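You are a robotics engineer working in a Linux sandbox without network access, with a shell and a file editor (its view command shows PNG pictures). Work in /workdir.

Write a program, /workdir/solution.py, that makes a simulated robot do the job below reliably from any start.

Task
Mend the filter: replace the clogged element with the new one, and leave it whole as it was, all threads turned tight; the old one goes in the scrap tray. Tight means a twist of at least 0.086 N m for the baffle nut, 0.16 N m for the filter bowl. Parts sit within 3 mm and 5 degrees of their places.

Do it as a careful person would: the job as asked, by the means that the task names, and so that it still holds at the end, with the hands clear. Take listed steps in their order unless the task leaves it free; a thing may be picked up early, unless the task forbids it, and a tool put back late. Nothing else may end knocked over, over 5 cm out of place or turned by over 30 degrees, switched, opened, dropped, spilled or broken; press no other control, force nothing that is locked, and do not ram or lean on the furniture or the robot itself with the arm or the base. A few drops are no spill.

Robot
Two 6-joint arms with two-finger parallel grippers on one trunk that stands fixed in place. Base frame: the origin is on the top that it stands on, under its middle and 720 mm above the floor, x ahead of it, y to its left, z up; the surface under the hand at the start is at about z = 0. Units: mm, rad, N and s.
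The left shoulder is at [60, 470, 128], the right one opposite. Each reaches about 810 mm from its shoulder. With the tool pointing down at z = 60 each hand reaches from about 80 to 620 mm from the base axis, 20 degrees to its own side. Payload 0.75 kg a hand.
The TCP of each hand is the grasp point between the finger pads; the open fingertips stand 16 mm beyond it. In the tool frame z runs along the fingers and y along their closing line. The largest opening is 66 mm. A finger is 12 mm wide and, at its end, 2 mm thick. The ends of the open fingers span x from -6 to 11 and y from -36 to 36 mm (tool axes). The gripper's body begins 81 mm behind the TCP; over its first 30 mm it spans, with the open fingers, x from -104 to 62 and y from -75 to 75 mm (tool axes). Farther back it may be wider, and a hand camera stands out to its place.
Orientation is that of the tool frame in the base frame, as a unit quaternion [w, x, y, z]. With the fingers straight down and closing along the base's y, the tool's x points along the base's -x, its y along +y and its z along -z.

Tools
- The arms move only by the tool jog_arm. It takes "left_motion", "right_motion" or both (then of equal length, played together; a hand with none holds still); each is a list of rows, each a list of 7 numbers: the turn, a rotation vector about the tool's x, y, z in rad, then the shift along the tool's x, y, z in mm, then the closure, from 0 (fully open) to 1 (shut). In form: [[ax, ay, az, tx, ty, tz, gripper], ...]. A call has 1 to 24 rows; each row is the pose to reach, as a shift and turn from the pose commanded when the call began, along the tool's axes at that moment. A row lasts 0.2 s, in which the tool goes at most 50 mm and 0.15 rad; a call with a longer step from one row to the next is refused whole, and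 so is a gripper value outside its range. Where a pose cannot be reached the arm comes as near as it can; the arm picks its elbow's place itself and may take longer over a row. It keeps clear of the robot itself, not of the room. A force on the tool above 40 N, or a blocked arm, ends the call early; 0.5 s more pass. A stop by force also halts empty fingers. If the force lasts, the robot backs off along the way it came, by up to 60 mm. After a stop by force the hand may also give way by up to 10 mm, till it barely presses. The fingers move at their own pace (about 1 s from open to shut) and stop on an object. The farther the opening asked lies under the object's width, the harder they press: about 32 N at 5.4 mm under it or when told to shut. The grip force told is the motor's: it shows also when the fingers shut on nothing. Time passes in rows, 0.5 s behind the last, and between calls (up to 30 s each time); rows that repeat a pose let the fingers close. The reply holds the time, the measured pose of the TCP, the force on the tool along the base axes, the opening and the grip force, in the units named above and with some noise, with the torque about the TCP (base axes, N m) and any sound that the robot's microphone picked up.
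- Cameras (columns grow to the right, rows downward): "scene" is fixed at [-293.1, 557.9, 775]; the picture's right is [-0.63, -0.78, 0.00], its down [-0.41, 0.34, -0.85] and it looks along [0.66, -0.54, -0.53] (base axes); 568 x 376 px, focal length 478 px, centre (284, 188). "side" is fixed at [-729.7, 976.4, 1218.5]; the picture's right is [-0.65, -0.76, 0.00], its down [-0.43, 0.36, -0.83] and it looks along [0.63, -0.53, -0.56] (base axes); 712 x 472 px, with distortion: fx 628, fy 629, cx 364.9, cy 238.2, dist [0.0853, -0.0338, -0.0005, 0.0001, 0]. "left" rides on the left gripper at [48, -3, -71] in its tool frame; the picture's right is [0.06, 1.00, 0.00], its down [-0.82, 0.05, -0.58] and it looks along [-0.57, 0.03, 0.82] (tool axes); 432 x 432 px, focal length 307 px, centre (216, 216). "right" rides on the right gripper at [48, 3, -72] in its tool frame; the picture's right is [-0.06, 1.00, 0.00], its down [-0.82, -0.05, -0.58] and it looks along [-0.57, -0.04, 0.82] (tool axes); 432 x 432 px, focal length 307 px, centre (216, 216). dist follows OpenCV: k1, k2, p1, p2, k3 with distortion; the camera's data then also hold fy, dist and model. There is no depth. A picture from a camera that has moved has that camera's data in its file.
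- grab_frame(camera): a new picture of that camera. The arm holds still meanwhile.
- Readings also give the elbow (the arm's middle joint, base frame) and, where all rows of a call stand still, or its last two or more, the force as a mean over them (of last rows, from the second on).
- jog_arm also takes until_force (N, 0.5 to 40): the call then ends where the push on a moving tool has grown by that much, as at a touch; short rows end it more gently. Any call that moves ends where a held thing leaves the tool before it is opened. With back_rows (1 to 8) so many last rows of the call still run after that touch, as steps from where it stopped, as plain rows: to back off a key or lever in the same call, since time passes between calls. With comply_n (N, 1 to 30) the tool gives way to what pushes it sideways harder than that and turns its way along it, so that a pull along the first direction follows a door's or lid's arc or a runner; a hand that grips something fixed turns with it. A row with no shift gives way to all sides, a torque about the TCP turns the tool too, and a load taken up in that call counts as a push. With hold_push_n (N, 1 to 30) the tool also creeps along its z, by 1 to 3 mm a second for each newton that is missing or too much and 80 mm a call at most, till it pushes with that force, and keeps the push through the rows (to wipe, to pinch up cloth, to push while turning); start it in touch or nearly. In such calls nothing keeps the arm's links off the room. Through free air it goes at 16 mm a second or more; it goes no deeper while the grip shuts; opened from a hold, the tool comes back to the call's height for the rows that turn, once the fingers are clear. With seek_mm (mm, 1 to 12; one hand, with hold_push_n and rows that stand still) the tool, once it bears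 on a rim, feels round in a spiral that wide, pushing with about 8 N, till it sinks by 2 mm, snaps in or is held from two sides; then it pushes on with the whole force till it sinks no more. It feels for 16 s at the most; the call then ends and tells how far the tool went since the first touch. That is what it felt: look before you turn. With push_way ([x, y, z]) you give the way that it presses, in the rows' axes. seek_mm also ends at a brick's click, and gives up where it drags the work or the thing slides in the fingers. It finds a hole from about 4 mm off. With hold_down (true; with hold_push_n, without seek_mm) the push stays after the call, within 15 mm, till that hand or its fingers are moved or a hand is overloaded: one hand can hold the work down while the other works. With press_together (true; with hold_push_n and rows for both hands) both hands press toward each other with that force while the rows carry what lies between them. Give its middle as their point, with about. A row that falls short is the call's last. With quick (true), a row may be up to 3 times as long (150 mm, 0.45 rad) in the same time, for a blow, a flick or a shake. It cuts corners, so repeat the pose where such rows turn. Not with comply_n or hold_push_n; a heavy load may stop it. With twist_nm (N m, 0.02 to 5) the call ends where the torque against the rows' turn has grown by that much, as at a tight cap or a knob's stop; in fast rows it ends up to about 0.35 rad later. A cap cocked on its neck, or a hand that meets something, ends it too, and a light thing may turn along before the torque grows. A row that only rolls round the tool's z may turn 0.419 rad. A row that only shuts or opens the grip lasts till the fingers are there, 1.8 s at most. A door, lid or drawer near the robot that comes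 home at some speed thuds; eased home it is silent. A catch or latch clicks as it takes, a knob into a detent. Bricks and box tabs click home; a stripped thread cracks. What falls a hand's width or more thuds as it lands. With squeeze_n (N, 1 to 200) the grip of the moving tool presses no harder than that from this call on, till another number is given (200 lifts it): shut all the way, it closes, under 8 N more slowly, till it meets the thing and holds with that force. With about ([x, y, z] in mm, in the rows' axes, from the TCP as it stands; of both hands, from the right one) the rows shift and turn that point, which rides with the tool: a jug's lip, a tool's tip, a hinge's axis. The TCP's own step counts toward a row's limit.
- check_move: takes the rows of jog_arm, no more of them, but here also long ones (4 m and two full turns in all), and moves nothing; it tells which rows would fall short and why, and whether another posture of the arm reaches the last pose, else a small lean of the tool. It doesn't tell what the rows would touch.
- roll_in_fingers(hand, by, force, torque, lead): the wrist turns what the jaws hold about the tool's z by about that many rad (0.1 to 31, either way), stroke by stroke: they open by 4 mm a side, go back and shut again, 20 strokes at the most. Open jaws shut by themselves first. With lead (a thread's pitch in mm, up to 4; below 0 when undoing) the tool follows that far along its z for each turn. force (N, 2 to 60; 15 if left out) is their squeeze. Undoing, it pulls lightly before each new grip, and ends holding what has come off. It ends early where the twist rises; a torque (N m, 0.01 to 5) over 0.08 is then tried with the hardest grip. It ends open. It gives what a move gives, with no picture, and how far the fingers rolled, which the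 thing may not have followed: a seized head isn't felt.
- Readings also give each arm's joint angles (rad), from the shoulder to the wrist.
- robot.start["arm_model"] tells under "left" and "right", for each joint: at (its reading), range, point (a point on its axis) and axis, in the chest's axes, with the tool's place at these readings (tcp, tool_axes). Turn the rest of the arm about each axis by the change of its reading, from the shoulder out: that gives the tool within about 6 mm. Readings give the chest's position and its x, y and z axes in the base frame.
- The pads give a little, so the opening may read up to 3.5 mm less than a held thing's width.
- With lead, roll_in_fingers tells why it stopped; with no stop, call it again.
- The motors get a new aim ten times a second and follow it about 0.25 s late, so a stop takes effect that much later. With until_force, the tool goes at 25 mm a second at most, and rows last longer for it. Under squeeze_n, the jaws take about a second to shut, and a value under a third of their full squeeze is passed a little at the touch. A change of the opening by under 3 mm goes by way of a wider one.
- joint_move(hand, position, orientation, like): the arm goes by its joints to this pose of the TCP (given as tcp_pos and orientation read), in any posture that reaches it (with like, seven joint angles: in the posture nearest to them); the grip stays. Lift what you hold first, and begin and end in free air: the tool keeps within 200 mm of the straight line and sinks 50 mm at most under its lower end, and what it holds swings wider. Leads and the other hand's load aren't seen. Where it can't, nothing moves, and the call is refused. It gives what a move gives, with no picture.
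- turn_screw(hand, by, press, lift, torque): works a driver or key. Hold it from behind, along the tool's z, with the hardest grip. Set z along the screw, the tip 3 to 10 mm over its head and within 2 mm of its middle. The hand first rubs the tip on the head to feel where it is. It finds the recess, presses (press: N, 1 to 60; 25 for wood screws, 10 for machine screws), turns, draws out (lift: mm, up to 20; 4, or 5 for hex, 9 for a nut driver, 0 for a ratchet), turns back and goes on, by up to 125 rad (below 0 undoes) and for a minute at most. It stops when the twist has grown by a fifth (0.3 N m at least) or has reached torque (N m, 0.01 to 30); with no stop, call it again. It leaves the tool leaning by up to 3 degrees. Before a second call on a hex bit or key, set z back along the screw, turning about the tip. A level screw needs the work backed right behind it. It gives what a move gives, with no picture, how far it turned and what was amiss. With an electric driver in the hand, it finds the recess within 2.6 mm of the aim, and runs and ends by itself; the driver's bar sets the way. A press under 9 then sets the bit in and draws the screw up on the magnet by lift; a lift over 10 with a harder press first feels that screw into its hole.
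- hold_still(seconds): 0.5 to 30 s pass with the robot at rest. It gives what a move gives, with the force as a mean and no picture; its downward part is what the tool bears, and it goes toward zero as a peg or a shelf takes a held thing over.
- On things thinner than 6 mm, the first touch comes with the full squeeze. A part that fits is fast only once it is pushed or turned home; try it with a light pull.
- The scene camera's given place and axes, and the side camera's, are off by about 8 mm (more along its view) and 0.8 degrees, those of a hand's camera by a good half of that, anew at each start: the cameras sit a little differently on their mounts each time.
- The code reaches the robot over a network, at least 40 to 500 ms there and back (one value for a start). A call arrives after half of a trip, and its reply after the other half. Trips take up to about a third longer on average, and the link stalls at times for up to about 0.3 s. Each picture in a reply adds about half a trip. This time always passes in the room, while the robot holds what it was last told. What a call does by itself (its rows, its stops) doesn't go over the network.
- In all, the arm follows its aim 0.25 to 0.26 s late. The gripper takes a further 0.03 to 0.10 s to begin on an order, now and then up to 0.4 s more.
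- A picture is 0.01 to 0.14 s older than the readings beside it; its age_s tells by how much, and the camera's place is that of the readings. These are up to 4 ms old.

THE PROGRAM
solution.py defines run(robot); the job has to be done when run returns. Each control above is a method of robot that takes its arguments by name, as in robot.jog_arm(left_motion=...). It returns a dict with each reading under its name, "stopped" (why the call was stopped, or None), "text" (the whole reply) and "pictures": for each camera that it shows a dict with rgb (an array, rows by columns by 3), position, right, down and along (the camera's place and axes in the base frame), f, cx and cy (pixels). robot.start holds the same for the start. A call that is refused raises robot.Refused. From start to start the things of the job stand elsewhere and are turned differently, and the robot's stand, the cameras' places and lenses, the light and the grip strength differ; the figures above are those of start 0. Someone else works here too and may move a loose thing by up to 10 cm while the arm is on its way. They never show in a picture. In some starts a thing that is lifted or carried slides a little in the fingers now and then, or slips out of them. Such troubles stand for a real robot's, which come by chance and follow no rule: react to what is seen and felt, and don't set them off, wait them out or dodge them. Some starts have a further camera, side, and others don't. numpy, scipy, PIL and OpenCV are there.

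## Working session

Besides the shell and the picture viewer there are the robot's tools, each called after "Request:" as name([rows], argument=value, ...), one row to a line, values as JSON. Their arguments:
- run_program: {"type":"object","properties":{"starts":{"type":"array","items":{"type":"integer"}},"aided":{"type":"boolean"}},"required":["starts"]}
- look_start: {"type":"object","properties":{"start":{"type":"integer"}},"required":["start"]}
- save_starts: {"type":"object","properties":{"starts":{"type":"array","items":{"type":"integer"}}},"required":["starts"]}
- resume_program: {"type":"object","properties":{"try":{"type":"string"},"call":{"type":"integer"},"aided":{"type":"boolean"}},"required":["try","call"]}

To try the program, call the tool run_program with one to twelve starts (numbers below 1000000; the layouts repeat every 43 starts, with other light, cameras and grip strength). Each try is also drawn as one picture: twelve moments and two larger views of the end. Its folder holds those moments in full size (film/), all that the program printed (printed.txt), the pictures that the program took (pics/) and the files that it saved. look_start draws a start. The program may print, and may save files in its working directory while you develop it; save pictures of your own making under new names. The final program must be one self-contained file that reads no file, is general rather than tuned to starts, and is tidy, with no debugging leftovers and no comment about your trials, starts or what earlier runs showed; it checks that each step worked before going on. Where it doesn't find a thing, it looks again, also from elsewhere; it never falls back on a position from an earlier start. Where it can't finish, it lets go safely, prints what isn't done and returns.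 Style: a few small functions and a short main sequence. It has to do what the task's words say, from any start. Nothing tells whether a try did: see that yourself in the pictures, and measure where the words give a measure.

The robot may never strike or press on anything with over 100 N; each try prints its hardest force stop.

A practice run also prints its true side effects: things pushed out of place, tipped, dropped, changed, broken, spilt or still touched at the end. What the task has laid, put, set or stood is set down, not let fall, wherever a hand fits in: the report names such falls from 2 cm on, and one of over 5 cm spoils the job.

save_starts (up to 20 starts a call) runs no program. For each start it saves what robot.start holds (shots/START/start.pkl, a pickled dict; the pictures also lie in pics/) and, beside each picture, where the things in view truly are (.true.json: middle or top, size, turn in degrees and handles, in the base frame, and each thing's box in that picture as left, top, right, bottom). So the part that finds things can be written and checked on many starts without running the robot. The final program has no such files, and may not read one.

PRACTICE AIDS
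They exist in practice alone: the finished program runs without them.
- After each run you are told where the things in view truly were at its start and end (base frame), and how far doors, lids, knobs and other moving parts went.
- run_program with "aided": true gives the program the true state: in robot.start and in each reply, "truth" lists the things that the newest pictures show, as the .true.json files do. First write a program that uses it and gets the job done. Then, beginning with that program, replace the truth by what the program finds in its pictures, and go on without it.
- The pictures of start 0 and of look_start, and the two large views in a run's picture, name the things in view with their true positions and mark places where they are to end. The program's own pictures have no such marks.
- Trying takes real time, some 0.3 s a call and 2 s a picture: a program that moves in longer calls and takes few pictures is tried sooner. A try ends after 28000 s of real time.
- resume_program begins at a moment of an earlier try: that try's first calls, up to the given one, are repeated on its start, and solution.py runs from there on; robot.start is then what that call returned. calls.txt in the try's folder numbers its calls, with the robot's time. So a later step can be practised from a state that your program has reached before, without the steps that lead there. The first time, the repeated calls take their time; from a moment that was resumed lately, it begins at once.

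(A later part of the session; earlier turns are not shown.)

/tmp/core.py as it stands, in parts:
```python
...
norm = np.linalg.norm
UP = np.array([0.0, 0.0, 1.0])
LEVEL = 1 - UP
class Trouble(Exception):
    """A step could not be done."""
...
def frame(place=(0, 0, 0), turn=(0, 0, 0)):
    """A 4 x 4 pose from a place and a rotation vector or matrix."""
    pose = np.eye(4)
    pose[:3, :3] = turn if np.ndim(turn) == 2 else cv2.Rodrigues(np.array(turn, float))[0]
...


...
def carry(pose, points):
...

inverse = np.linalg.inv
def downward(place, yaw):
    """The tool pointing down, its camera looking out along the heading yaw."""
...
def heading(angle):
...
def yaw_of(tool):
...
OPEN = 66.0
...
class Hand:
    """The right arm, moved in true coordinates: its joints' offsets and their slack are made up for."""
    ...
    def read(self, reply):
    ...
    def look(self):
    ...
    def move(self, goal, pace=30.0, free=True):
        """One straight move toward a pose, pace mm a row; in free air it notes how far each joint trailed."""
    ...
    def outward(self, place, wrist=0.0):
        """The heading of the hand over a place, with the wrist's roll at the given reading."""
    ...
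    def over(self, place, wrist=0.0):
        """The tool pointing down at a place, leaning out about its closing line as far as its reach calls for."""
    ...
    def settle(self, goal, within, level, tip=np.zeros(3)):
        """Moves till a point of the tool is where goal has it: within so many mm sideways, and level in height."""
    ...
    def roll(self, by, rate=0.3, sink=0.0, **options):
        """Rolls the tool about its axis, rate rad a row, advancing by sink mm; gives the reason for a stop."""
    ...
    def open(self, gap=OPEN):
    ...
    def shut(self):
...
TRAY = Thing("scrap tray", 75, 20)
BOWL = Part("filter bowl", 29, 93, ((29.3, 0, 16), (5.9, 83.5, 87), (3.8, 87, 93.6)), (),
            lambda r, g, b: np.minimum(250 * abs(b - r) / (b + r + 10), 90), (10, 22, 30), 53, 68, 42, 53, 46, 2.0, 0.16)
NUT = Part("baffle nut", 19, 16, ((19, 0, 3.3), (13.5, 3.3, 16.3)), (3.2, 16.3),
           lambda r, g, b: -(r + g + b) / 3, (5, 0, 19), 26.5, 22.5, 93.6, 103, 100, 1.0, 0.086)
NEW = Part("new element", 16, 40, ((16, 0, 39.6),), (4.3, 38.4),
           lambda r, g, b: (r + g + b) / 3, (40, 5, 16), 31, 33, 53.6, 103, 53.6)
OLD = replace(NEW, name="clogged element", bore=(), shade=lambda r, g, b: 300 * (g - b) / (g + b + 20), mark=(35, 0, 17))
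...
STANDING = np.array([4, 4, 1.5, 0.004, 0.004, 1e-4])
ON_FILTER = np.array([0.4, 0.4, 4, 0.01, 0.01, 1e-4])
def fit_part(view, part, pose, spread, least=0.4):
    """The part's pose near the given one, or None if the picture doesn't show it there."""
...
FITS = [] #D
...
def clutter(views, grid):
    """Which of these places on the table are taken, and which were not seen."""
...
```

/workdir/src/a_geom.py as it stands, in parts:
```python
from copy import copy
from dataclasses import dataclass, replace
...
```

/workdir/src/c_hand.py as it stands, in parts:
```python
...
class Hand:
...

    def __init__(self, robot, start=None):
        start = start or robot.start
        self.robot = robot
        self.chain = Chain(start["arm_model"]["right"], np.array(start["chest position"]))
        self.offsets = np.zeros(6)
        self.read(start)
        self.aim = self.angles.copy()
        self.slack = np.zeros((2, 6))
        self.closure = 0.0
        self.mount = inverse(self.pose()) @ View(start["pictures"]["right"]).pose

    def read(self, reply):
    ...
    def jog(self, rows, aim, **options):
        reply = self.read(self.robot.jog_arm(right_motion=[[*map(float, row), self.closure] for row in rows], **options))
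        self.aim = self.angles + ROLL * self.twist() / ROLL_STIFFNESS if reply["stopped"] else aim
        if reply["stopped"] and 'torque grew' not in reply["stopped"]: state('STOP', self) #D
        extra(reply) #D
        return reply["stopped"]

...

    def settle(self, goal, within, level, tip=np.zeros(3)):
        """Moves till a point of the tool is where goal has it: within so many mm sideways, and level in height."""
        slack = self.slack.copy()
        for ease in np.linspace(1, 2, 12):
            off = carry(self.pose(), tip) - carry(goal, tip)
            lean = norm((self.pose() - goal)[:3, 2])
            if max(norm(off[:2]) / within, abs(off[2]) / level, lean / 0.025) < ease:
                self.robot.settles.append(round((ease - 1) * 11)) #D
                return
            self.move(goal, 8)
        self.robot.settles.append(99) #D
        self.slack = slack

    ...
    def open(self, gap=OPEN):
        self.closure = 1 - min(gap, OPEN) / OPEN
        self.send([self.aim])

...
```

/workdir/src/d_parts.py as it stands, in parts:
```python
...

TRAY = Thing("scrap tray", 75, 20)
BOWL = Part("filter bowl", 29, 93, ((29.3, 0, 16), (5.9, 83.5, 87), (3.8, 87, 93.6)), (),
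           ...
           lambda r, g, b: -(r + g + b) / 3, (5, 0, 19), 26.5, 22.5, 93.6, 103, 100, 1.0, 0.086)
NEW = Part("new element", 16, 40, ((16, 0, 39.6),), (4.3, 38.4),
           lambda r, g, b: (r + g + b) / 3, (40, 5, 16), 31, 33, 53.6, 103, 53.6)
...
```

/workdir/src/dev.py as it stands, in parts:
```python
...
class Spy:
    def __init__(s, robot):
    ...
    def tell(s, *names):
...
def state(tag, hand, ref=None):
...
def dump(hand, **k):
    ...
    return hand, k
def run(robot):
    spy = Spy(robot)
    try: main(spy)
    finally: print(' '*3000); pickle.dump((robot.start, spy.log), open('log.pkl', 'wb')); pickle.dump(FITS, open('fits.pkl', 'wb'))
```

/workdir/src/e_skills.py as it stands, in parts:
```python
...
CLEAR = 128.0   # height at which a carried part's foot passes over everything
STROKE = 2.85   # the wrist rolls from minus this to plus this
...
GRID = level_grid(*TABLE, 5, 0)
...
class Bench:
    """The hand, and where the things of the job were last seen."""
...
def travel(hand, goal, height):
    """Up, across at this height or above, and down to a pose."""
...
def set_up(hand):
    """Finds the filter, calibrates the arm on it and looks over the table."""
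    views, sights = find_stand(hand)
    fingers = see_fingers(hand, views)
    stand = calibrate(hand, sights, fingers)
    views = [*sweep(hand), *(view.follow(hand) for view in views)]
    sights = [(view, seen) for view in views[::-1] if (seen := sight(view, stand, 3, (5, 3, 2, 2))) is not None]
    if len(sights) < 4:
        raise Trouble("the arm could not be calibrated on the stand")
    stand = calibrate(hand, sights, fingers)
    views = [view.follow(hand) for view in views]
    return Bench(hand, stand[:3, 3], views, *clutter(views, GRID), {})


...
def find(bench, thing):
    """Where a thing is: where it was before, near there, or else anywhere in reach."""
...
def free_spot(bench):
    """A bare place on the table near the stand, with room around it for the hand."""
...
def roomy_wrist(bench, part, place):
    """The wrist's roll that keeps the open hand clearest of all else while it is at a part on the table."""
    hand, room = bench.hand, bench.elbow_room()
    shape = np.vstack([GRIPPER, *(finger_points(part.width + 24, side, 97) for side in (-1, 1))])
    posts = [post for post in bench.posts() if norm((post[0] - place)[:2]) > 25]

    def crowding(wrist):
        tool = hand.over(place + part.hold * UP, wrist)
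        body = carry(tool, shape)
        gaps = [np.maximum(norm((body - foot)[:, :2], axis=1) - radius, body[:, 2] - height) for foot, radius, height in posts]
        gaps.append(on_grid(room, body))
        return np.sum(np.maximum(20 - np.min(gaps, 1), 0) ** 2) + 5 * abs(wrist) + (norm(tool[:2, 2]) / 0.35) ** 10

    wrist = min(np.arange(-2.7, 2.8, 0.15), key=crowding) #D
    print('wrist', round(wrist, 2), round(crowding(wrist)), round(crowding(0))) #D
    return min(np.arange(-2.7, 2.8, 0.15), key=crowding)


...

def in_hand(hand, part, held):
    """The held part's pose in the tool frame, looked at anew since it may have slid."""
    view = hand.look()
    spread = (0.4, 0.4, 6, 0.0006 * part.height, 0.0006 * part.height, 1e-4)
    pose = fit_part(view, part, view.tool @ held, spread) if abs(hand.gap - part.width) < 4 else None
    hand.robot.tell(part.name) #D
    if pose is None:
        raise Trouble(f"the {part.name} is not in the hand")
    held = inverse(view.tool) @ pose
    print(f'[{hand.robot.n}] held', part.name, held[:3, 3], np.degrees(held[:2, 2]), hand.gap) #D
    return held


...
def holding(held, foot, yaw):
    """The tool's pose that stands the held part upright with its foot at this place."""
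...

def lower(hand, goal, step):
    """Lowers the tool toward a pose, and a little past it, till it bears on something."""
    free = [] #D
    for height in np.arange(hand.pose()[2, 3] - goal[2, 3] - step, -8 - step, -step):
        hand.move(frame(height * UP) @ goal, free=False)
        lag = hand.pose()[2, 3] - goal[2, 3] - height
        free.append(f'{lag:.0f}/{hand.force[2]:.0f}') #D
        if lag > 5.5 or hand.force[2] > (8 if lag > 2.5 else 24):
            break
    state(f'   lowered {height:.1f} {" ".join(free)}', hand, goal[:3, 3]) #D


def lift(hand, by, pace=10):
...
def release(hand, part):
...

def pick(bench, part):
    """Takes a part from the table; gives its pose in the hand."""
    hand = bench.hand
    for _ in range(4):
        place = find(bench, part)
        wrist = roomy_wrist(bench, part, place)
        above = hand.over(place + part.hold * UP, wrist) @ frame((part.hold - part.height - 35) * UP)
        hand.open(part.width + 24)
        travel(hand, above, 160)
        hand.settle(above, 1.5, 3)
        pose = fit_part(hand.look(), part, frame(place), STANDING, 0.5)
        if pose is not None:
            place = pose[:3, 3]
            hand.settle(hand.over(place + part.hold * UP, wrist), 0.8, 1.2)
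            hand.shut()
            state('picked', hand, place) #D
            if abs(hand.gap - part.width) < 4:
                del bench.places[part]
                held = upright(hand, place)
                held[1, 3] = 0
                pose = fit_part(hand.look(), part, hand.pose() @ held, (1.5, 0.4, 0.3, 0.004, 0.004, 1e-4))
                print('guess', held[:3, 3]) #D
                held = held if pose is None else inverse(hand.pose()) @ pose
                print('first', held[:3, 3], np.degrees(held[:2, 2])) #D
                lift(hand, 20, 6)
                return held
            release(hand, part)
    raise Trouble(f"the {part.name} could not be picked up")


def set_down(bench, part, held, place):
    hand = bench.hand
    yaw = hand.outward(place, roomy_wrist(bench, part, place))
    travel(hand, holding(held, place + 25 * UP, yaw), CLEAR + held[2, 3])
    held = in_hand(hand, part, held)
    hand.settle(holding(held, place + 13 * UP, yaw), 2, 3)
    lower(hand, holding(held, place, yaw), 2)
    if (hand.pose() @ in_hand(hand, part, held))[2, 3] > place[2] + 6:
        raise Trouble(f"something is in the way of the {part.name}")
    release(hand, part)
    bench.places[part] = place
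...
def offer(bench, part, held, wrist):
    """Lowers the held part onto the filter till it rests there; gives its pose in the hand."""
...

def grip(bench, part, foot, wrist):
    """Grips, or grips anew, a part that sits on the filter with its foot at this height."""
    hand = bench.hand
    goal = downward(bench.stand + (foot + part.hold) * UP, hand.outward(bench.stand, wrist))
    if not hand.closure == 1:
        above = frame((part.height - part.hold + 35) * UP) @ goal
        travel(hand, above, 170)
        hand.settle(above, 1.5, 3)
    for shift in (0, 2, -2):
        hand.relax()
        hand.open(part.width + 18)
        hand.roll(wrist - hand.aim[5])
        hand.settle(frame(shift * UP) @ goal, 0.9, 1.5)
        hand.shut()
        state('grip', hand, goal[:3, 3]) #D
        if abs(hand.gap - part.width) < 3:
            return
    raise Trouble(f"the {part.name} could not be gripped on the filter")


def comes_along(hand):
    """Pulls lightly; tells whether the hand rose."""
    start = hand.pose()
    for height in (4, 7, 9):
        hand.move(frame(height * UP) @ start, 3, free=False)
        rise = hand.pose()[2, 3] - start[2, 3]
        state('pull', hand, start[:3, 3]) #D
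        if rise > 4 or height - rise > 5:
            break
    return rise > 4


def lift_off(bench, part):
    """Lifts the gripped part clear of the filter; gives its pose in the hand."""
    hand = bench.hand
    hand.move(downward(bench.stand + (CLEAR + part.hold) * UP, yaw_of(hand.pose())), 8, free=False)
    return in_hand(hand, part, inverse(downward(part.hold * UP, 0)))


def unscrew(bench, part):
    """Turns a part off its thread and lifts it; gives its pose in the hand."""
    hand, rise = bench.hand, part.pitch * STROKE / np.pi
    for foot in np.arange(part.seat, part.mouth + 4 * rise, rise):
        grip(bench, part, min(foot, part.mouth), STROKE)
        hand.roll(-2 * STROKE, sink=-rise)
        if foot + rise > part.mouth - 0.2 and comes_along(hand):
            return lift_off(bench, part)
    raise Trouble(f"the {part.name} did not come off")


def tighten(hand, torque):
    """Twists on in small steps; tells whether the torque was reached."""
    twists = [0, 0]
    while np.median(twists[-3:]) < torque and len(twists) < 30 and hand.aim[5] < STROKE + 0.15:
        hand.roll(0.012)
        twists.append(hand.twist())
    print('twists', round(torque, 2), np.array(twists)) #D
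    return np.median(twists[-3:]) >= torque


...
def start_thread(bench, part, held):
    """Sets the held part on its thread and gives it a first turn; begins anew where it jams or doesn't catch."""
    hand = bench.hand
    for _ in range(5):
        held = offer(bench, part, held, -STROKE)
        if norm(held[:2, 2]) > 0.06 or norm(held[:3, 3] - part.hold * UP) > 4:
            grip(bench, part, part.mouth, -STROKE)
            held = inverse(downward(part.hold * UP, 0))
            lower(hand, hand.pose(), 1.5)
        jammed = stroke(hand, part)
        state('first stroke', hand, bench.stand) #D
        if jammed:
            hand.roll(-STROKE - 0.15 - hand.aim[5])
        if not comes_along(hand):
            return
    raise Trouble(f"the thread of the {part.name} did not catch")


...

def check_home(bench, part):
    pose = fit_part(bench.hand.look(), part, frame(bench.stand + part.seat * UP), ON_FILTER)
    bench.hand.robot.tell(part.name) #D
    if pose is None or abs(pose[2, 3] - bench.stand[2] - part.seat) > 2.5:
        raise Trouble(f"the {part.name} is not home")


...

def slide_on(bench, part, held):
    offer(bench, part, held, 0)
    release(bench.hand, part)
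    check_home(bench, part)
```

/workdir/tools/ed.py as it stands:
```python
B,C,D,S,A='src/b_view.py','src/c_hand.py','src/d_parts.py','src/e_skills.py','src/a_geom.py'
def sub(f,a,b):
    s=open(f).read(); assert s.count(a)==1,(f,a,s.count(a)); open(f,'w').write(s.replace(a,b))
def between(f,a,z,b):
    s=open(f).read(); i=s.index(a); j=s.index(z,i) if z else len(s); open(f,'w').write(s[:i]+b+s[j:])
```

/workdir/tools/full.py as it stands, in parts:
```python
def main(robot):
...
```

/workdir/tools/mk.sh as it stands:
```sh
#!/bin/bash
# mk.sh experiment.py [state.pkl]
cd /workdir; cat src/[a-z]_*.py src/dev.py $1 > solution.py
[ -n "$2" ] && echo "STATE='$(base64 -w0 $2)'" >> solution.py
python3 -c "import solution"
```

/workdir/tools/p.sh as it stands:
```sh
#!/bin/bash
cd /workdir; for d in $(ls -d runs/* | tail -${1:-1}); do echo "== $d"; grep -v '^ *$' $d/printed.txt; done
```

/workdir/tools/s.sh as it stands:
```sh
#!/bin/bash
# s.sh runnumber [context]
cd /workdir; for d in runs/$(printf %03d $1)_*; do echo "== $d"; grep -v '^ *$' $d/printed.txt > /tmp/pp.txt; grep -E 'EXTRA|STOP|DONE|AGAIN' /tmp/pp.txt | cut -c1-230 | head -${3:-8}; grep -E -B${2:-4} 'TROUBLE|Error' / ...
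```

View /workdir/runs/021_start28/film.png

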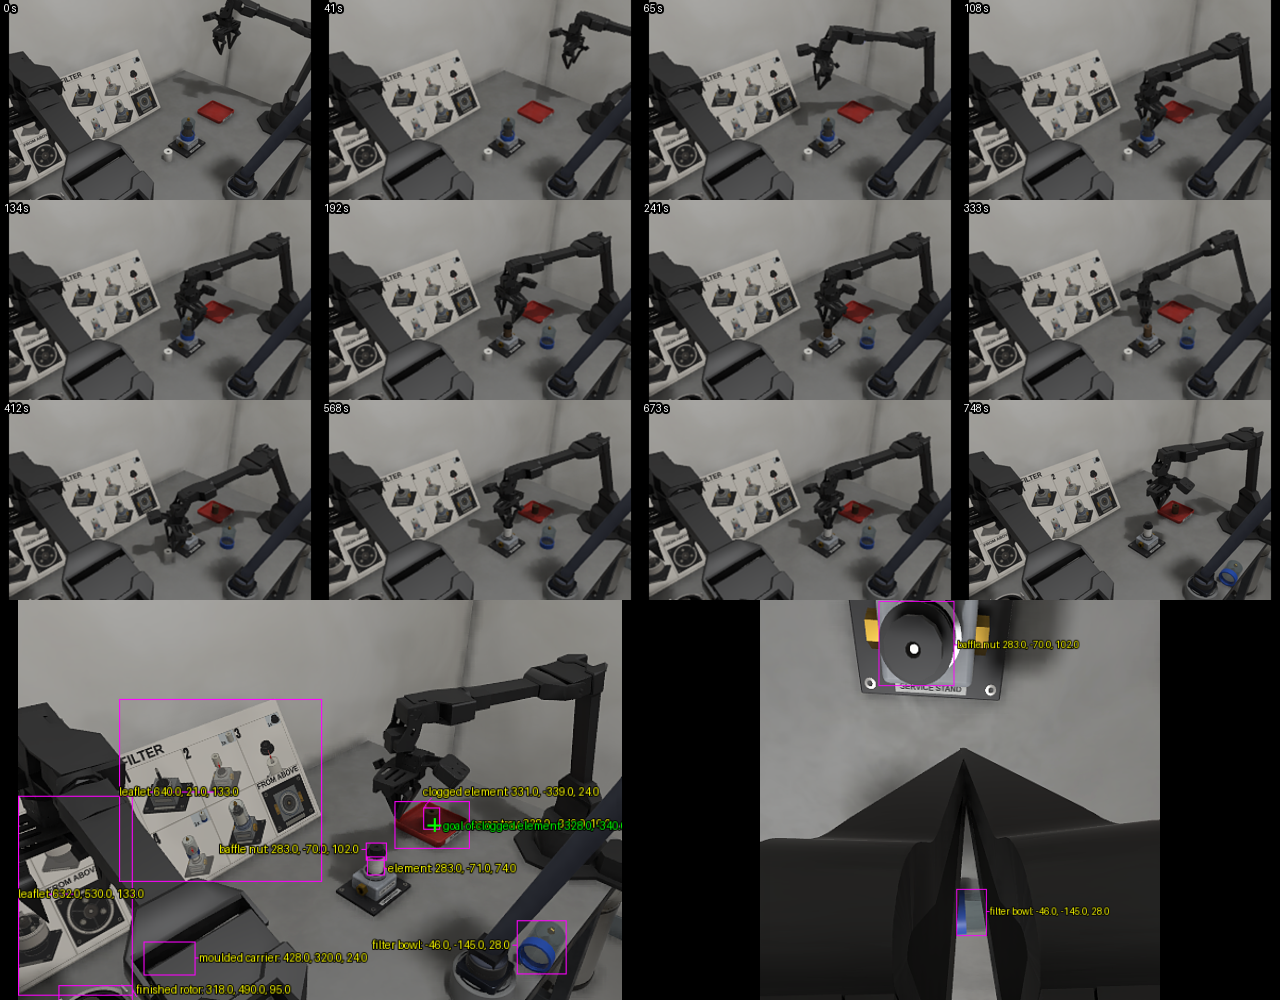

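```bash
cd /workdir && python3 - <<'E'
import sys; sys.path.insert(0,'tools')
from ed import *
between(S,'def comes_along','def tighten','''def comes_along(hand):
    """Pulls lightly; tells whether the gripped part rose with the hand."""
    start = hand.pose()
    for height in (4, 7, 10, 13):
        hand.move(frame(height * UP) @ start, 3, free=False)
        rise, pull = hand.pose()[2, 3] - start[2, 3], -hand.force[2]
        state('pull', hand, start[:3, 3]) #D
        if rise > (4 if pull < 12 else 7):
            return True
        if height - rise > (2.5 if pull > 17 else 7):
            break
    return False


def take_off(bench, part):
    """Takes a part off the filter, turning it off its thread if it has one; gives its pose in the hand."""
    hand, rise = bench.hand, part.pitch * STROKE / np.pi
    foot = foot_on_filter(bench, part)
    foot = part.seat if foot is None or foot < part.seat + 2 else foot
    for _ in range(12):
        grip(bench, part, min(foot, part.mouth), STROKE if part.pitch else 0)
        if part.pitch:
            hand.roll(-2 * STROKE, sink=-rise)
        foot += rise
        if foot > part.mouth - 0.2 and comes_along(hand):
            hand.move(downward(bench.stand + (CLEAR + part.hold) * UP, yaw_of(hand.pose())), 10, free=False)
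            return in_hand(hand, part, inverse(downward(part.hold * UP, 0)))
    raise Trouble(f"the {part.name} did not come off")


''')
between(S,'def grip(bench','    for shift in (0, 2, -2)','''def foot_on_filter(bench, part):
    """Looks at the filter from close above; gives the height of the part's foot on it, or None."""
    hand = bench.hand
    above = downward(bench.stand + max(part.mouth + part.height + 30, 140) * UP, hand.outward(bench.stand, 0))
    travel(hand, above, 170)
    hand.settle(above, 1.5, 3)
    pose = fit_part(hand.look(), part, frame(bench.stand + part.seat * UP), ON_FILTER, 0.45)
    hand.robot.tell(part.name) #D
    return None if pose is None else pose[2, 3] - bench.stand[2]


def grip(bench, part, foot, wrist):
    """Grips, or grips anew, a part that sits on the filter with its foot at this height."""
    hand = bench.hand
    goal = downward(bench.stand + (foot + part.hold) * UP, hand.outward(bench.stand, wrist))
''')
between(S,'def check_home',None,'''def slide_on(bench, part, held):
    offer(bench, part, held, 0)
    release(bench.hand, part)
    check_home(bench, part)


def check_home(bench, part):
    foot = foot_on_filter(bench, part)
    if foot is None or abs(foot - part.seat) > 2.5:
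        raise Trouble(f"the {part.name} is not home")


def put_aside(bench, part, held):
    set_down(bench, part, held, free_spot(bench))


def scrap(bench, part, held):
    set_down(bench, part, held, bench.places[TRAY] + TRAY_FLOOR * UP)
    if norm((find(bench, part) - find(bench, TRAY))[:2]) > 45:
        raise Trouble(f"the {part.name} is not in the tray")


# ---------------------------------------------------------------- the job

def let_go(bench, part):
    """Frees the hand after a mishap, and notes where to look for the part."""
    hand = bench.hand
    foot = carry(hand.pose(), part.hold * UP)
    on_filter = norm((foot - bench.stand)[:2]) < 15 and foot[2] < part.lip
    if hand.closure == 1 and hand.gap > 10 and foot[2] > 12 and not on_filter:
        put_aside(bench, part, hand.held)
    else:
        release(hand, part)
        bench.places.setdefault(part, foot * LEVEL)
        if foot_on_filter(bench, part) is not None:
            del bench.places[part]


def transfer(bench, part, put):
    """Takes a part from wherever it is and puts it in its place; after a mishap it begins anew."""
    for tries_left in (3, 2, 1, 0):
        try:
            return put(bench, part, (pick if part in bench.places else take_off)(bench, part))
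        except Trouble as trouble:
            print('AGAIN', bench.hand.robot.n, trouble) #D
            let_go(bench, part)
            if not tries_left:
                raise


STEPS = ((BOWL, put_aside, "take the bowl off"),
         (NUT, put_aside, "take the baffle nut off"),
         (OLD, scrap, "put the clogged element in the scrap tray"),
         (NEW, slide_on, "fit the new element"),
         (NUT, screw_on, "screw the baffle nut tight"),
         (BOWL, screw_on, "screw the bowl tight"))


def run(robot):
    hand, steps = Hand(robot), list(STEPS)
    try:
        bench = set_up(hand)
        while steps:
            transfer(bench, *steps[0][:2])
            steps.pop(0)
        print("The filter is mended.")
    except Trouble as trouble:
        print(f"Stopped: {trouble}. Not done: {', '.join(step[2] for step in steps)}.")
    with suppress(Trouble):
        hand.open()
        lift(hand, 40)
''')
sub(A,'from copy import copy','from contextlib import suppress\nfrom copy import copy')
sub(S,'''    return Bench(hand, stand[:3, 3], views, *clutter(views, GRID), {})''','''    bench = Bench(hand, stand[:3, 3], views, *clutter(views, GRID), {})
    for thing in (TRAY, NEW):
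        find(bench, thing)
    return bench''')
sub(D,'TRAY = Thing','TRAY_FLOOR = 4.0\nTRAY = Thing')
sub(S,'5 * abs(wrist)','5 * abs(wrist + (STROKE if part.pitch else 0))')
s=open(S).read().replace('np.arange(-2.7, 2.8, 0.15)','np.linspace(-STROKE, STROKE, 39)'); open(S,'w').write(s)
sub(S,'''    held = inverse(view.tool) @ pose
''','''    held = hand.held = inverse(view.tool) @ pose
''')
sub(S,"                lift(hand, 20, 6)\n","                hand.held = held\n                lift(hand, 20, 6)\n")
sub(C,'''        reply = self.read(self.robot.jog_arm(right_motion=[[*map(float, row), self.closure] for row in rows], **options))
''','''        try:
            reply = self.read(self.robot.jog_arm(right_motion=[[*map(float, row), self.closure] for row in rows], **options))
        except self.robot.Refused as refusal:
            raise Trouble(str(refusal)) from refusal
''')
sub(C,'''    def __init__(self, robot, start=None):
        start = start or robot.start
''','''    def __init__(self, robot):
        start = robot.start
        robot.hand = self #D
''')
between('src/dev.py','def run(robot)',None,'''main = run
def run(robot):
    spy = Spy(robot)
    try: main(spy)
    finally: print(spy.settles); print(' '*3000); pickle.dump((robot.start, spy.log), open('log.pkl', 'wb')); pickle.dump(FITS, open('fits.pkl', 'wb'))
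''')
open('tools/full.py','w').write('')
s=open('tools/s.sh').read().replace('DONE','mended').replace("TROUBLE|","Stopped:|"); open('tools/s.sh','w').write(s)
E
grep -n 'held' src/e_skills.py | wc -l; grep -h -B1 'STATE' runs/021*/printed.txt | grep -c TRUE;  for n in 'new element' 'baffle nut' 'filter bowl'; do grep -h -B2 -E 'STATE|DONE' runs/021*/printed.txt | grep "fit.*$n" | sed 's/[][]/ /g' | awk '{printf "%s/%s ",$5,$8} END {print ""}'; done
```

```text
49
24
0.81/55.18 0.82/55.77 0.84/55.42 0.86/55.67 0.8/54.93 0.91/55.48 0.88/55.01 0.82/56. 0.91/55.38 0.77/55.53 0.82/55.16 0.84/54.93 
0.79/93.49 0.78/93.89 0.79/93.38 0.76/94.22 0.78/93.57 0.76/93.78 0.8/93.64 0.78/93.72 0.83/93.57 0.79/93.4 0.78/93.89 0.82/93.58 
0.72/42.96 0.68/42.53 0.76/42.29 0.78/42.41 0.73/42.55 0.75/42.58 0.77/41.8 0.77/41.55 0.76/41.69 0.79/42.13 
```

```bash
cd /workdir && python3 - <<'E'
import sys; sys.path.insert(0,'tools')
from ed import *
sub(D,'((16, 0, 39.6),)','((16.2, 0, 39.6),)')
between(S,'def in_hand','def lower','''def in_hand(hand, part):
    """Looks at the held part, which may have slid; gives the height of its foot."""
    view = hand.look()
    spread = (0.4, 0.4, 6, 0.0006 * part.height, 0.0006 * part.height, 1e-4)
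    pose = fit_part(view, part, view.tool @ hand.held, spread) if abs(hand.gap - part.width) < 4 else None
    hand.robot.tell(part.name) #D
    if pose is None:
        raise Trouble(f"the {part.name} is not in the hand")
    hand.held = inverse(view.tool) @ pose
    print(f'[{hand.robot.n}] held', part.name, hand.held[:3, 3], np.degrees(hand.held[:2, 2]), hand.gap) #D
    return pose[2, 3]


''')
between(S,'def pick','def foot_on_filter','''def pick(bench, part):
    """Takes a part from the table; it looks again from close by, since the part may have been moved."""
    hand = bench.hand
    for _ in range(4):
        place = find(bench, part)
        wrist = roomy_wrist(bench, part, place)
        above = hand.over(place + part.hold * UP, wrist) @ frame((part.hold - part.height - 35) * UP)
        hand.open(part.width + 24)
        travel(hand, above, 160)
        hand.settle(above, 1.5, 3)
        if (pose := fit_part(hand.look(), part, frame(place, yaw_of(above) * UP), STANDING, 0.5)) is not None:
            break
    else:
        raise Trouble(f"the {part.name} was not seen from close by")
    hand.settle(hand.over(carry(pose, part.hold * UP), wrist), 0.8, 1.2)
    hand.shut()
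    state('picked', hand, pose[:3, 3]) #D
    if abs(hand.gap - part.width) > 4:
        raise Trouble(f"the {part.name} could not be gripped")
    hand.held = inverse(hand.pose()) @ pose
    hand.held[1, 3] = 0
    if (pose := fit_part(hand.look(), part, hand.pose() @ hand.held, (1.5, 0.4, 0.3, 0.004, 0.004, 1e-4))) is not None:
        hand.held = inverse(hand.pose()) @ pose
    print('first', hand.held[:3, 3], np.degrees(hand.held[:2, 2])) #D
    del bench.places[part]
    lift(hand, 20, 6)


def set_down(bench, part, place):
    hand = bench.hand
    yaw = hand.outward(place, roomy_wrist(bench, part, place))
    travel(hand, hand.holding(place + 22 * UP, yaw), CLEAR + hand.held[2, 3])
    in_hand(hand, part)
    hand.settle(hand.holding(place + 11 * UP, yaw), 2, 3)
    lower(hand, hand.holding(place, yaw), 2)
    if in_hand(hand, part) > place[2] + 6:
        raise Trouble(f"something is in the way of the {part.name}")
    release(hand, part)
    bench.places[part] = place


def offer(bench, part, wrist):
    """Lowers the held part onto the filter till it rests there."""
    hand, yaw = bench.hand, bench.hand.outward(bench.stand, wrist)
    travel(hand, hand.holding(bench.stand + (CLEAR - 4) * UP, yaw), CLEAR + hand.held[2, 3])
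    for attempt in range(10):
        aim = bench.stand + 0.6 * np.sqrt(attempt) * heading(2.4 * attempt)
        foot = in_hand(hand, part)
        hand.settle(hand.holding(aim + foot * UP, yaw), 1.5, 4, hand.held[:3, 3])
        hand.settle(hand.holding(aim + (part.lip + 8) * UP, yaw), 0.9, 2.5, hand.held[:3, 3])
        in_hand(hand, part)
        lower(hand, hand.holding(aim + part.mouth * UP, yaw), 1.5 if part.pitch else 2.5)
        if in_hand(hand, part) < part.mouth + min(0.7 * (part.lip - part.mouth), 4.5):
            return
        hand.move(hand.holding(aim + (part.lip + 10) * UP, yaw), 6, free=False)
    raise Trouble(f"the {part.name} would not go onto the filter")


''')
sub(S,'''        if abs(hand.gap - part.width) < 3:
            return
''','''        if abs(hand.gap - part.width) < 3:
            hand.held = inverse(downward(part.hold * UP, 0))
            return
''')
sub(S,"return in_hand(hand, part, inverse(downward(part.hold * UP, 0)))","in_hand(hand, part)\n            return")
sub(S,'if it has one; gives its pose in the hand.','if it has one.')
sub(S,'''        held = offer(bench, part, held, -STROKE)
        if norm(held[:2, 2]) > 0.06 or norm(held[:3, 3] - part.hold * UP) > 4:
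            grip(bench, part, part.mouth, -STROKE)
            held = inverse(downward(part.hold * UP, 0))
''','''        offer(bench, part, -STROKE)
        if norm(hand.held[:2, 2]) > 0.06 or norm(hand.held[:3, 3] - part.hold * UP) > 4:
            grip(bench, part, part.mouth, -STROKE)
''')
s=open(S).read().replace('bench, part, held','bench, part').replace('bench, part, hand.held','bench, part'); open(S,'w').write(s)
sub(C,'''        self.closure = 0.0
''','''        self.closure = 0.0
        self.held = None    # the pose of the held part in the tool frame
''')
sub(C,'''        self.closure = 1 - min(gap, OPEN) / OPEN
''','''        self.closure, self.held = 1 - min(gap, OPEN) / OPEN, None
''')
sub(C,'''    def settle(''','''    def holding(self, foot, yaw):
        """The tool's pose that stands the held part upright with its foot at this place."""
        return frame(foot, yaw * UP) @ inverse(self.held)

    def settle(''')
sub(S,'if hand.closure == 1 and hand.gap > 10','if hand.held is not None and hand.gap > 10')
E
grep -n '[ (]held' src/e_skills.py | grep -v '"""'; tools/mk.sh tools/full.py
```

```text
162:    print(f'[{hand.robot.n}] held', part.name, hand.held[:3, 3], np.degrees(hand.held[:2, 2]), hand.gap) #D
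```

Request:
run_program(starts=[21], aided=true)

```text
start 21: the program crashed; ended at 129 s after 81 calls; force stops 0; side effects: af bowl is still touched; picture: runs/022_start21/film.png
truly, at the start (base frame, mm): element middle [337.0, 10.0, 20.0], turned 161.0 degrees; baffle nut middle [233.0, -20.0, 102.0], turned -90.0 degrees; filter bowl middle [233.0, -20.0, 89.0], turned -90.0 degrees; clogged element middle [233.0, -20.0, 74.0], turned -90.0 degrees; scrap tray top [278.0, -290.0, 4.0], turned -90.0 degrees; finished rotor middle [268.0, 540.0, 95.0], turned -90.0 degrees; aluminium sleeve middle [233.0, 370.0, 21.0], turned -90.0 degrees; moulded carrier middle [378.0, 370.0, 24.0], turned -90.0 degrees; steel hub middle [408.0, 621.0, 28.0], turned -90.0 degrees; scrap tray middle [278.0, -290.0, 10.0], turned -90.0 degrees; leaflet middle [582.0, 580.0, 133.0], turned -90.0 degrees; yellow tray middle [258.0, 730.0, 10.0], turned -90.0 degrees
truly, at the end (base frame, mm): element middle [337.0, 10.0, 20.0], turned 161.0 degrees; baffle nut middle [233.0, -20.0, 102.0], turned -90.0 degrees; filter bowl middle [233.0, -19.0, 166.0], turned 168.0 degrees; clogged element middle [233.0, -20.0, 74.0], turned -90.0 degrees; scrap tray top [278.0, -290.0, 4.0], turned -90.0 degrees; finished rotor middle [268.0, 540.0, 95.0], turned -90.0 degrees; aluminium sleeve middle [233.0, 370.0, 21.0], turned -90.0 degrees; scrap tray middle [278.0, -290.0, 10.0], turned -90.0 degrees; leaflet middle [541.0, -121.0, 133.0], turned -98.0 degrees; moulded carrier middle [378.0, 370.0, 24.0], turned -90.0 degrees; steel hub middle [408.0, 621.0, 28.0], turned -90.0 degrees; leaflet middle [582.0, 580.0, 133.0], turned -90.0 degrees; yellow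 tray middle [258.0, 730.0, 10.0], turned -90.0 degrees
                                                                                                                                                                                                                                                                                                                                                                                                                                                                                                                                                                                                                                                                                                                                                                                                                                                                                                                                                                                                                                                                                                                                                                                                                                                                                                                                                                                                                                                                                                                                                                                                                                                                                                                                                                                                                                                                                                                                  
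Traceback (most recent call last):
  File "solution.py", line 1113, in run
    try: main(spy)
         ~~~~^^^^^
  File "solution.py", line 1069, in run
    transfer(bench, *steps[0][:2])
    ~~~~~~~~^^^^^^^^^^^^^^^^^^^^^^
  File "solution.py", line 1048, in transfer
    return put(bench, part, (pick if part in bench.places else take_off)(bench, part))
TypeError: put_aside() takes 2 positional arguments but 3 were given
```

```bash
cd /workdir && tools/p.sh | grep -vE 'grip \[|pull' | cut -c1-150 | tail -n +12 | head -120
```

```text
      fit 56 filter bowl 0.81 [225.41 -17.18  42.62] [-0.3  -0.99]
      TRUE filter bowl [233.0, -20.0, 89.0] yaw -90.0 tilt 0 [42.0, 135.0]
      fit 81 filter bowl 0.73 [224.32 -19.   120.65] [1.32 2.6 ]
      TRUE filter bowl [233.0, -19.0, 166.0] yaw 168.0 tilt 1 [119.0, 213.0]
[81] held filter bowl [-1.06  0.15 65.72] [ 1.85 -0.17] 53.3
[1, 1, 1, 3]
Traceback (most recent call last):
  File "solution.py", line 1113, in run
    try: main(spy)
         ~~~~^^^^^
  File "solution.py", line 1069, in run
    transfer(bench, *steps[0][:2])
    ~~~~~~~~^^^^^^^^^^^^^^^^^^^^^^
  File "solution.py", line 1048, in transfer
    return put(bench, part, (pick if part in bench.places else take_off)(bench, part))
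TypeError: put_aside() takes 2 positional arguments but 3 were given
```

```bash
cd /workdir && python3 - <<'E'
import sys; sys.path.insert(0,'tools')
from ed import *
sub(S,'''            return put(bench, part, (pick if part in bench.places else take_off)(bench, part))
''','''            (pick if part in bench.places else take_off)(bench, part)
            return put(bench, part)
''')
E
tools/mk.sh tools/full.py; python3 -m pyflakes solution.py 2>&1 | head
```

```text
python3.13: No module named pyflakes
```

Request:
run_program(starts=[21], aided=true)

```text
start 21: the program ran to its end; ended at 803 s after 479 calls; force stops 0; side effects: none; picture: runs/023_start21/film.png
truly, at the start (base frame, mm): element middle [337.0, 10.0, 20.0], turned 161.0 degrees; baffle nut middle [233.0, -20.0, 102.0], turned -90.0 degrees; filter bowl middle [233.0, -20.0, 89.0], turned -90.0 degrees; clogged element middle [233.0, -20.0, 74.0], turned -90.0 degrees; scrap tray top [278.0, -290.0, 4.0], turned -90.0 degrees; finished rotor middle [268.0, 540.0, 95.0], turned -90.0 degrees; aluminium sleeve middle [233.0, 370.0, 21.0], turned -90.0 degrees; moulded carrier middle [378.0, 370.0, 24.0], turned -90.0 degrees; steel hub middle [408.0, 621.0, 28.0], turned -90.0 degrees; scrap tray middle [278.0, -290.0, 10.0], turned -90.0 degrees; leaflet middle [582.0, 580.0, 133.0], turned -90.0 degrees; yellow tray middle [258.0, 730.0, 10.0], turned -90.0 degrees
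truly, at the end (base frame, mm): element middle [233.0, -20.0, 74.0], turned -174.0 degrees; baffle nut middle [233.0, -20.0, 102.0], turned 27.0 degrees; filter bowl middle [233.0, -20.0, 89.0], turned 168.0 degrees; clogged element middle [282.0, -292.0, 24.0], turned -121.0 degrees; scrap tray top [278.0, -290.0, 4.0], turned -90.0 degrees; finished rotor middle [268.0, 540.0, 95.0], turned -90.0 degrees; aluminium sleeve middle [233.0, 370.0, 21.0], turned -90.0 degrees; moulded carrier middle [378.0, 370.0, 24.0], turned -90.0 degrees; leaflet middle [541.0, -121.0, 133.0], turned -98.0 degrees; scrap tray middle [278.0, -290.0, 10.0], turned -90.0 degrees; steel hub middle [408.0, 621.0, 28.0], turned -90.0 degrees; leaflet middle [582.0, 580.0, 133.0], turned -90.0 degrees; yellow tray middle [258.0, 730.0, 10.0], turned -90.0 degrees
```

```bash
cd /workdir && tools/p.sh | grep -E 'found|spot|wrist|AGAIN|Stopped|mended|picked|lowered|twists|^\[[0-9], ' | cut -c1-150
```

```text
found scrap tray [ 273.92 -287.98    0.  ]
found new element [329.25  12.62  -0.18]
spot [ 150. -165.    0.] [ 40.  40. 152. 118. 187.  86.  78.  54.  36.  39.  50. 166.]
wrist -2.85 0 14
[95]    lowered -2.6 -1/4 0/4 -0/5 0/4 1/8 2/8 3/16 [1.  1.1 0.9] tilt [1.1 2.1] roll -2.837 gap 53.3 F [ 1.   1.7 15.7] T [-0.36  0.01  0.01] lead [ 
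spot [ 305. -445.    0.] [ 40.  55.  45.  46. 259. 402. 394. 323. 305. 308.  35. 372. 181.]
wrist -2.85 0 14
[162]    lowered -4.8 1/6 1/6 1/6 1/8 1/5 1/6 1/6 2/13 4/17 [ 2.3  0.5 -0.4] tilt [ 2.7 -0.5] roll -2.824 gap 26.5 F [-1.9 -1.  16.8] T [-0.03  0.38 -
wrist 0.0 0 0
[200]    lowered -4.1 1/6 1/6 0/5 0/6 1/6 0/6 1/9 3/14 [ 1.3  0.1 -1.2] tilt [0.2 1.7] roll -0.033 gap 30.1 F [-1.2 -0.4 13.6] T [-0.41  0.23  0.02] l
found clogged element [ 276.91 -289.65    0.68]
found scrap tray [ 274.27 -286.68    0.  ]
found new element [329.62  12.84   0.06]
wrist 0.3 10 105
[226] picked [-0.   0.4 33.7] tilt [8.  8.8] roll 0.345 gap 30.8 F [-2.7 -5.5 -0.1] T [ 0.25 -0.02 -0.04] lead [  2. -25.  -9.  10.  -0.  -4.]  355.0
[248]    lowered 33.0 -0/3 2/-1 3/4 3/6 3/5 2/4 3/5 2/6 3/4 4/8 [ 0.   0.2 37. ] tilt [ 3.3 12. ] roll -0.015 gap 30.8 F [-0.9  2.1  8.3] T [-0.39  0.
[280]    lowered -3.7 2/3 3/4 3/6 2/4 3/5 3/4 3/6 3/5 4/6 4/5 3/4 3/5 3/5 3/5 3/6 3/4 3/6 3/5 3/5 3/7 4/6 4/6 3/6 5/8 [-0.1 -0.1  1.1] tilt [ 3.8 12.1
found baffle nut [ 306.84 -445.51   -1.53]
wrist -2.85 0 14
[303] picked [-0.3 -0.2 22.7] tilt [-0.   0.1] roll -2.859 gap 26.5 F [-0.3  0.8  5. ] T [-0.02  0.08  0.  ] lead [ 4. 11.  6. -2. -7.  6.]  448.0
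[325]    lowered -2.6 -0/1 -0/2 1/2 2/2 2/3 -2/8 -0/8 1/10 3/17 [-0.7  0.3  0.1] tilt [0.7 1.4] roll -2.858 gap 26.3 F [ 1.2  8.2 17.1] T [-0.38  0.15
twists 0.22 [0.   0.   0.13 0.18 0.22 0.23]
found filter bowl [ 151.59 -164.92    0.8 ]
wrist -2.85 0 14
[408] picked [ 0.1  1.7 68.7] tilt [-0.   0.3] roll -2.855 gap 53.3 F [0.2 0.1 7.1] T [-0.03 -0.02 -0.03] lead [ 1. 19.  5. -1.  1.  1.]  686.6
[432]    lowered -2.3 -0/-5 -0/3 1/3 1/4 2/5 2/4 3/3 1/4 -0/10 1/12 3/13 [-0.1  0.2  0.5] tilt [0.6 1.5] roll -2.854 gap 53.3 F [ 0.9  6.8 13.4] T [-0
twists 0.39 [ 0.    0.   -0.16 -0.07  0.25  0.31  0.33  0.37  0.33  0.32  0.36  0.34  0.32  0.34  0.34  0.32  0.34  0.31  0.43  0.46]
The filter is mended.
[1, 6, 1, 0, 1, 0, 1, 0, 0, 0, 0, 0, 0, 1, 1, 3, 1, 2, 2, 2, 1, 0, 1, 0, 1, 2, 3, 1, 3, 2, 1, 2, 1, 1, 2, 0, 1, 0, 4, 1, 1, 0]
```

```bash
cd /workdir && python3 - <<'E'
import sys; sys.path.insert(0,'tools')
from ed import *
sub(S,'''    free = [] #D
''','''    free = [] #D
    lags = [0.0]
''')
sub(S,'''        lag = hand.pose()[2, 3] - goal[2, 3] - height
''','''        lags.append(hand.pose()[2, 3] - goal[2, 3] - height)
        lag = lags[-1] - np.clip(np.median(lags), 0, 2.5)
''')
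E
tools/mk.sh tools/full.py
```

```text
(no output)
```

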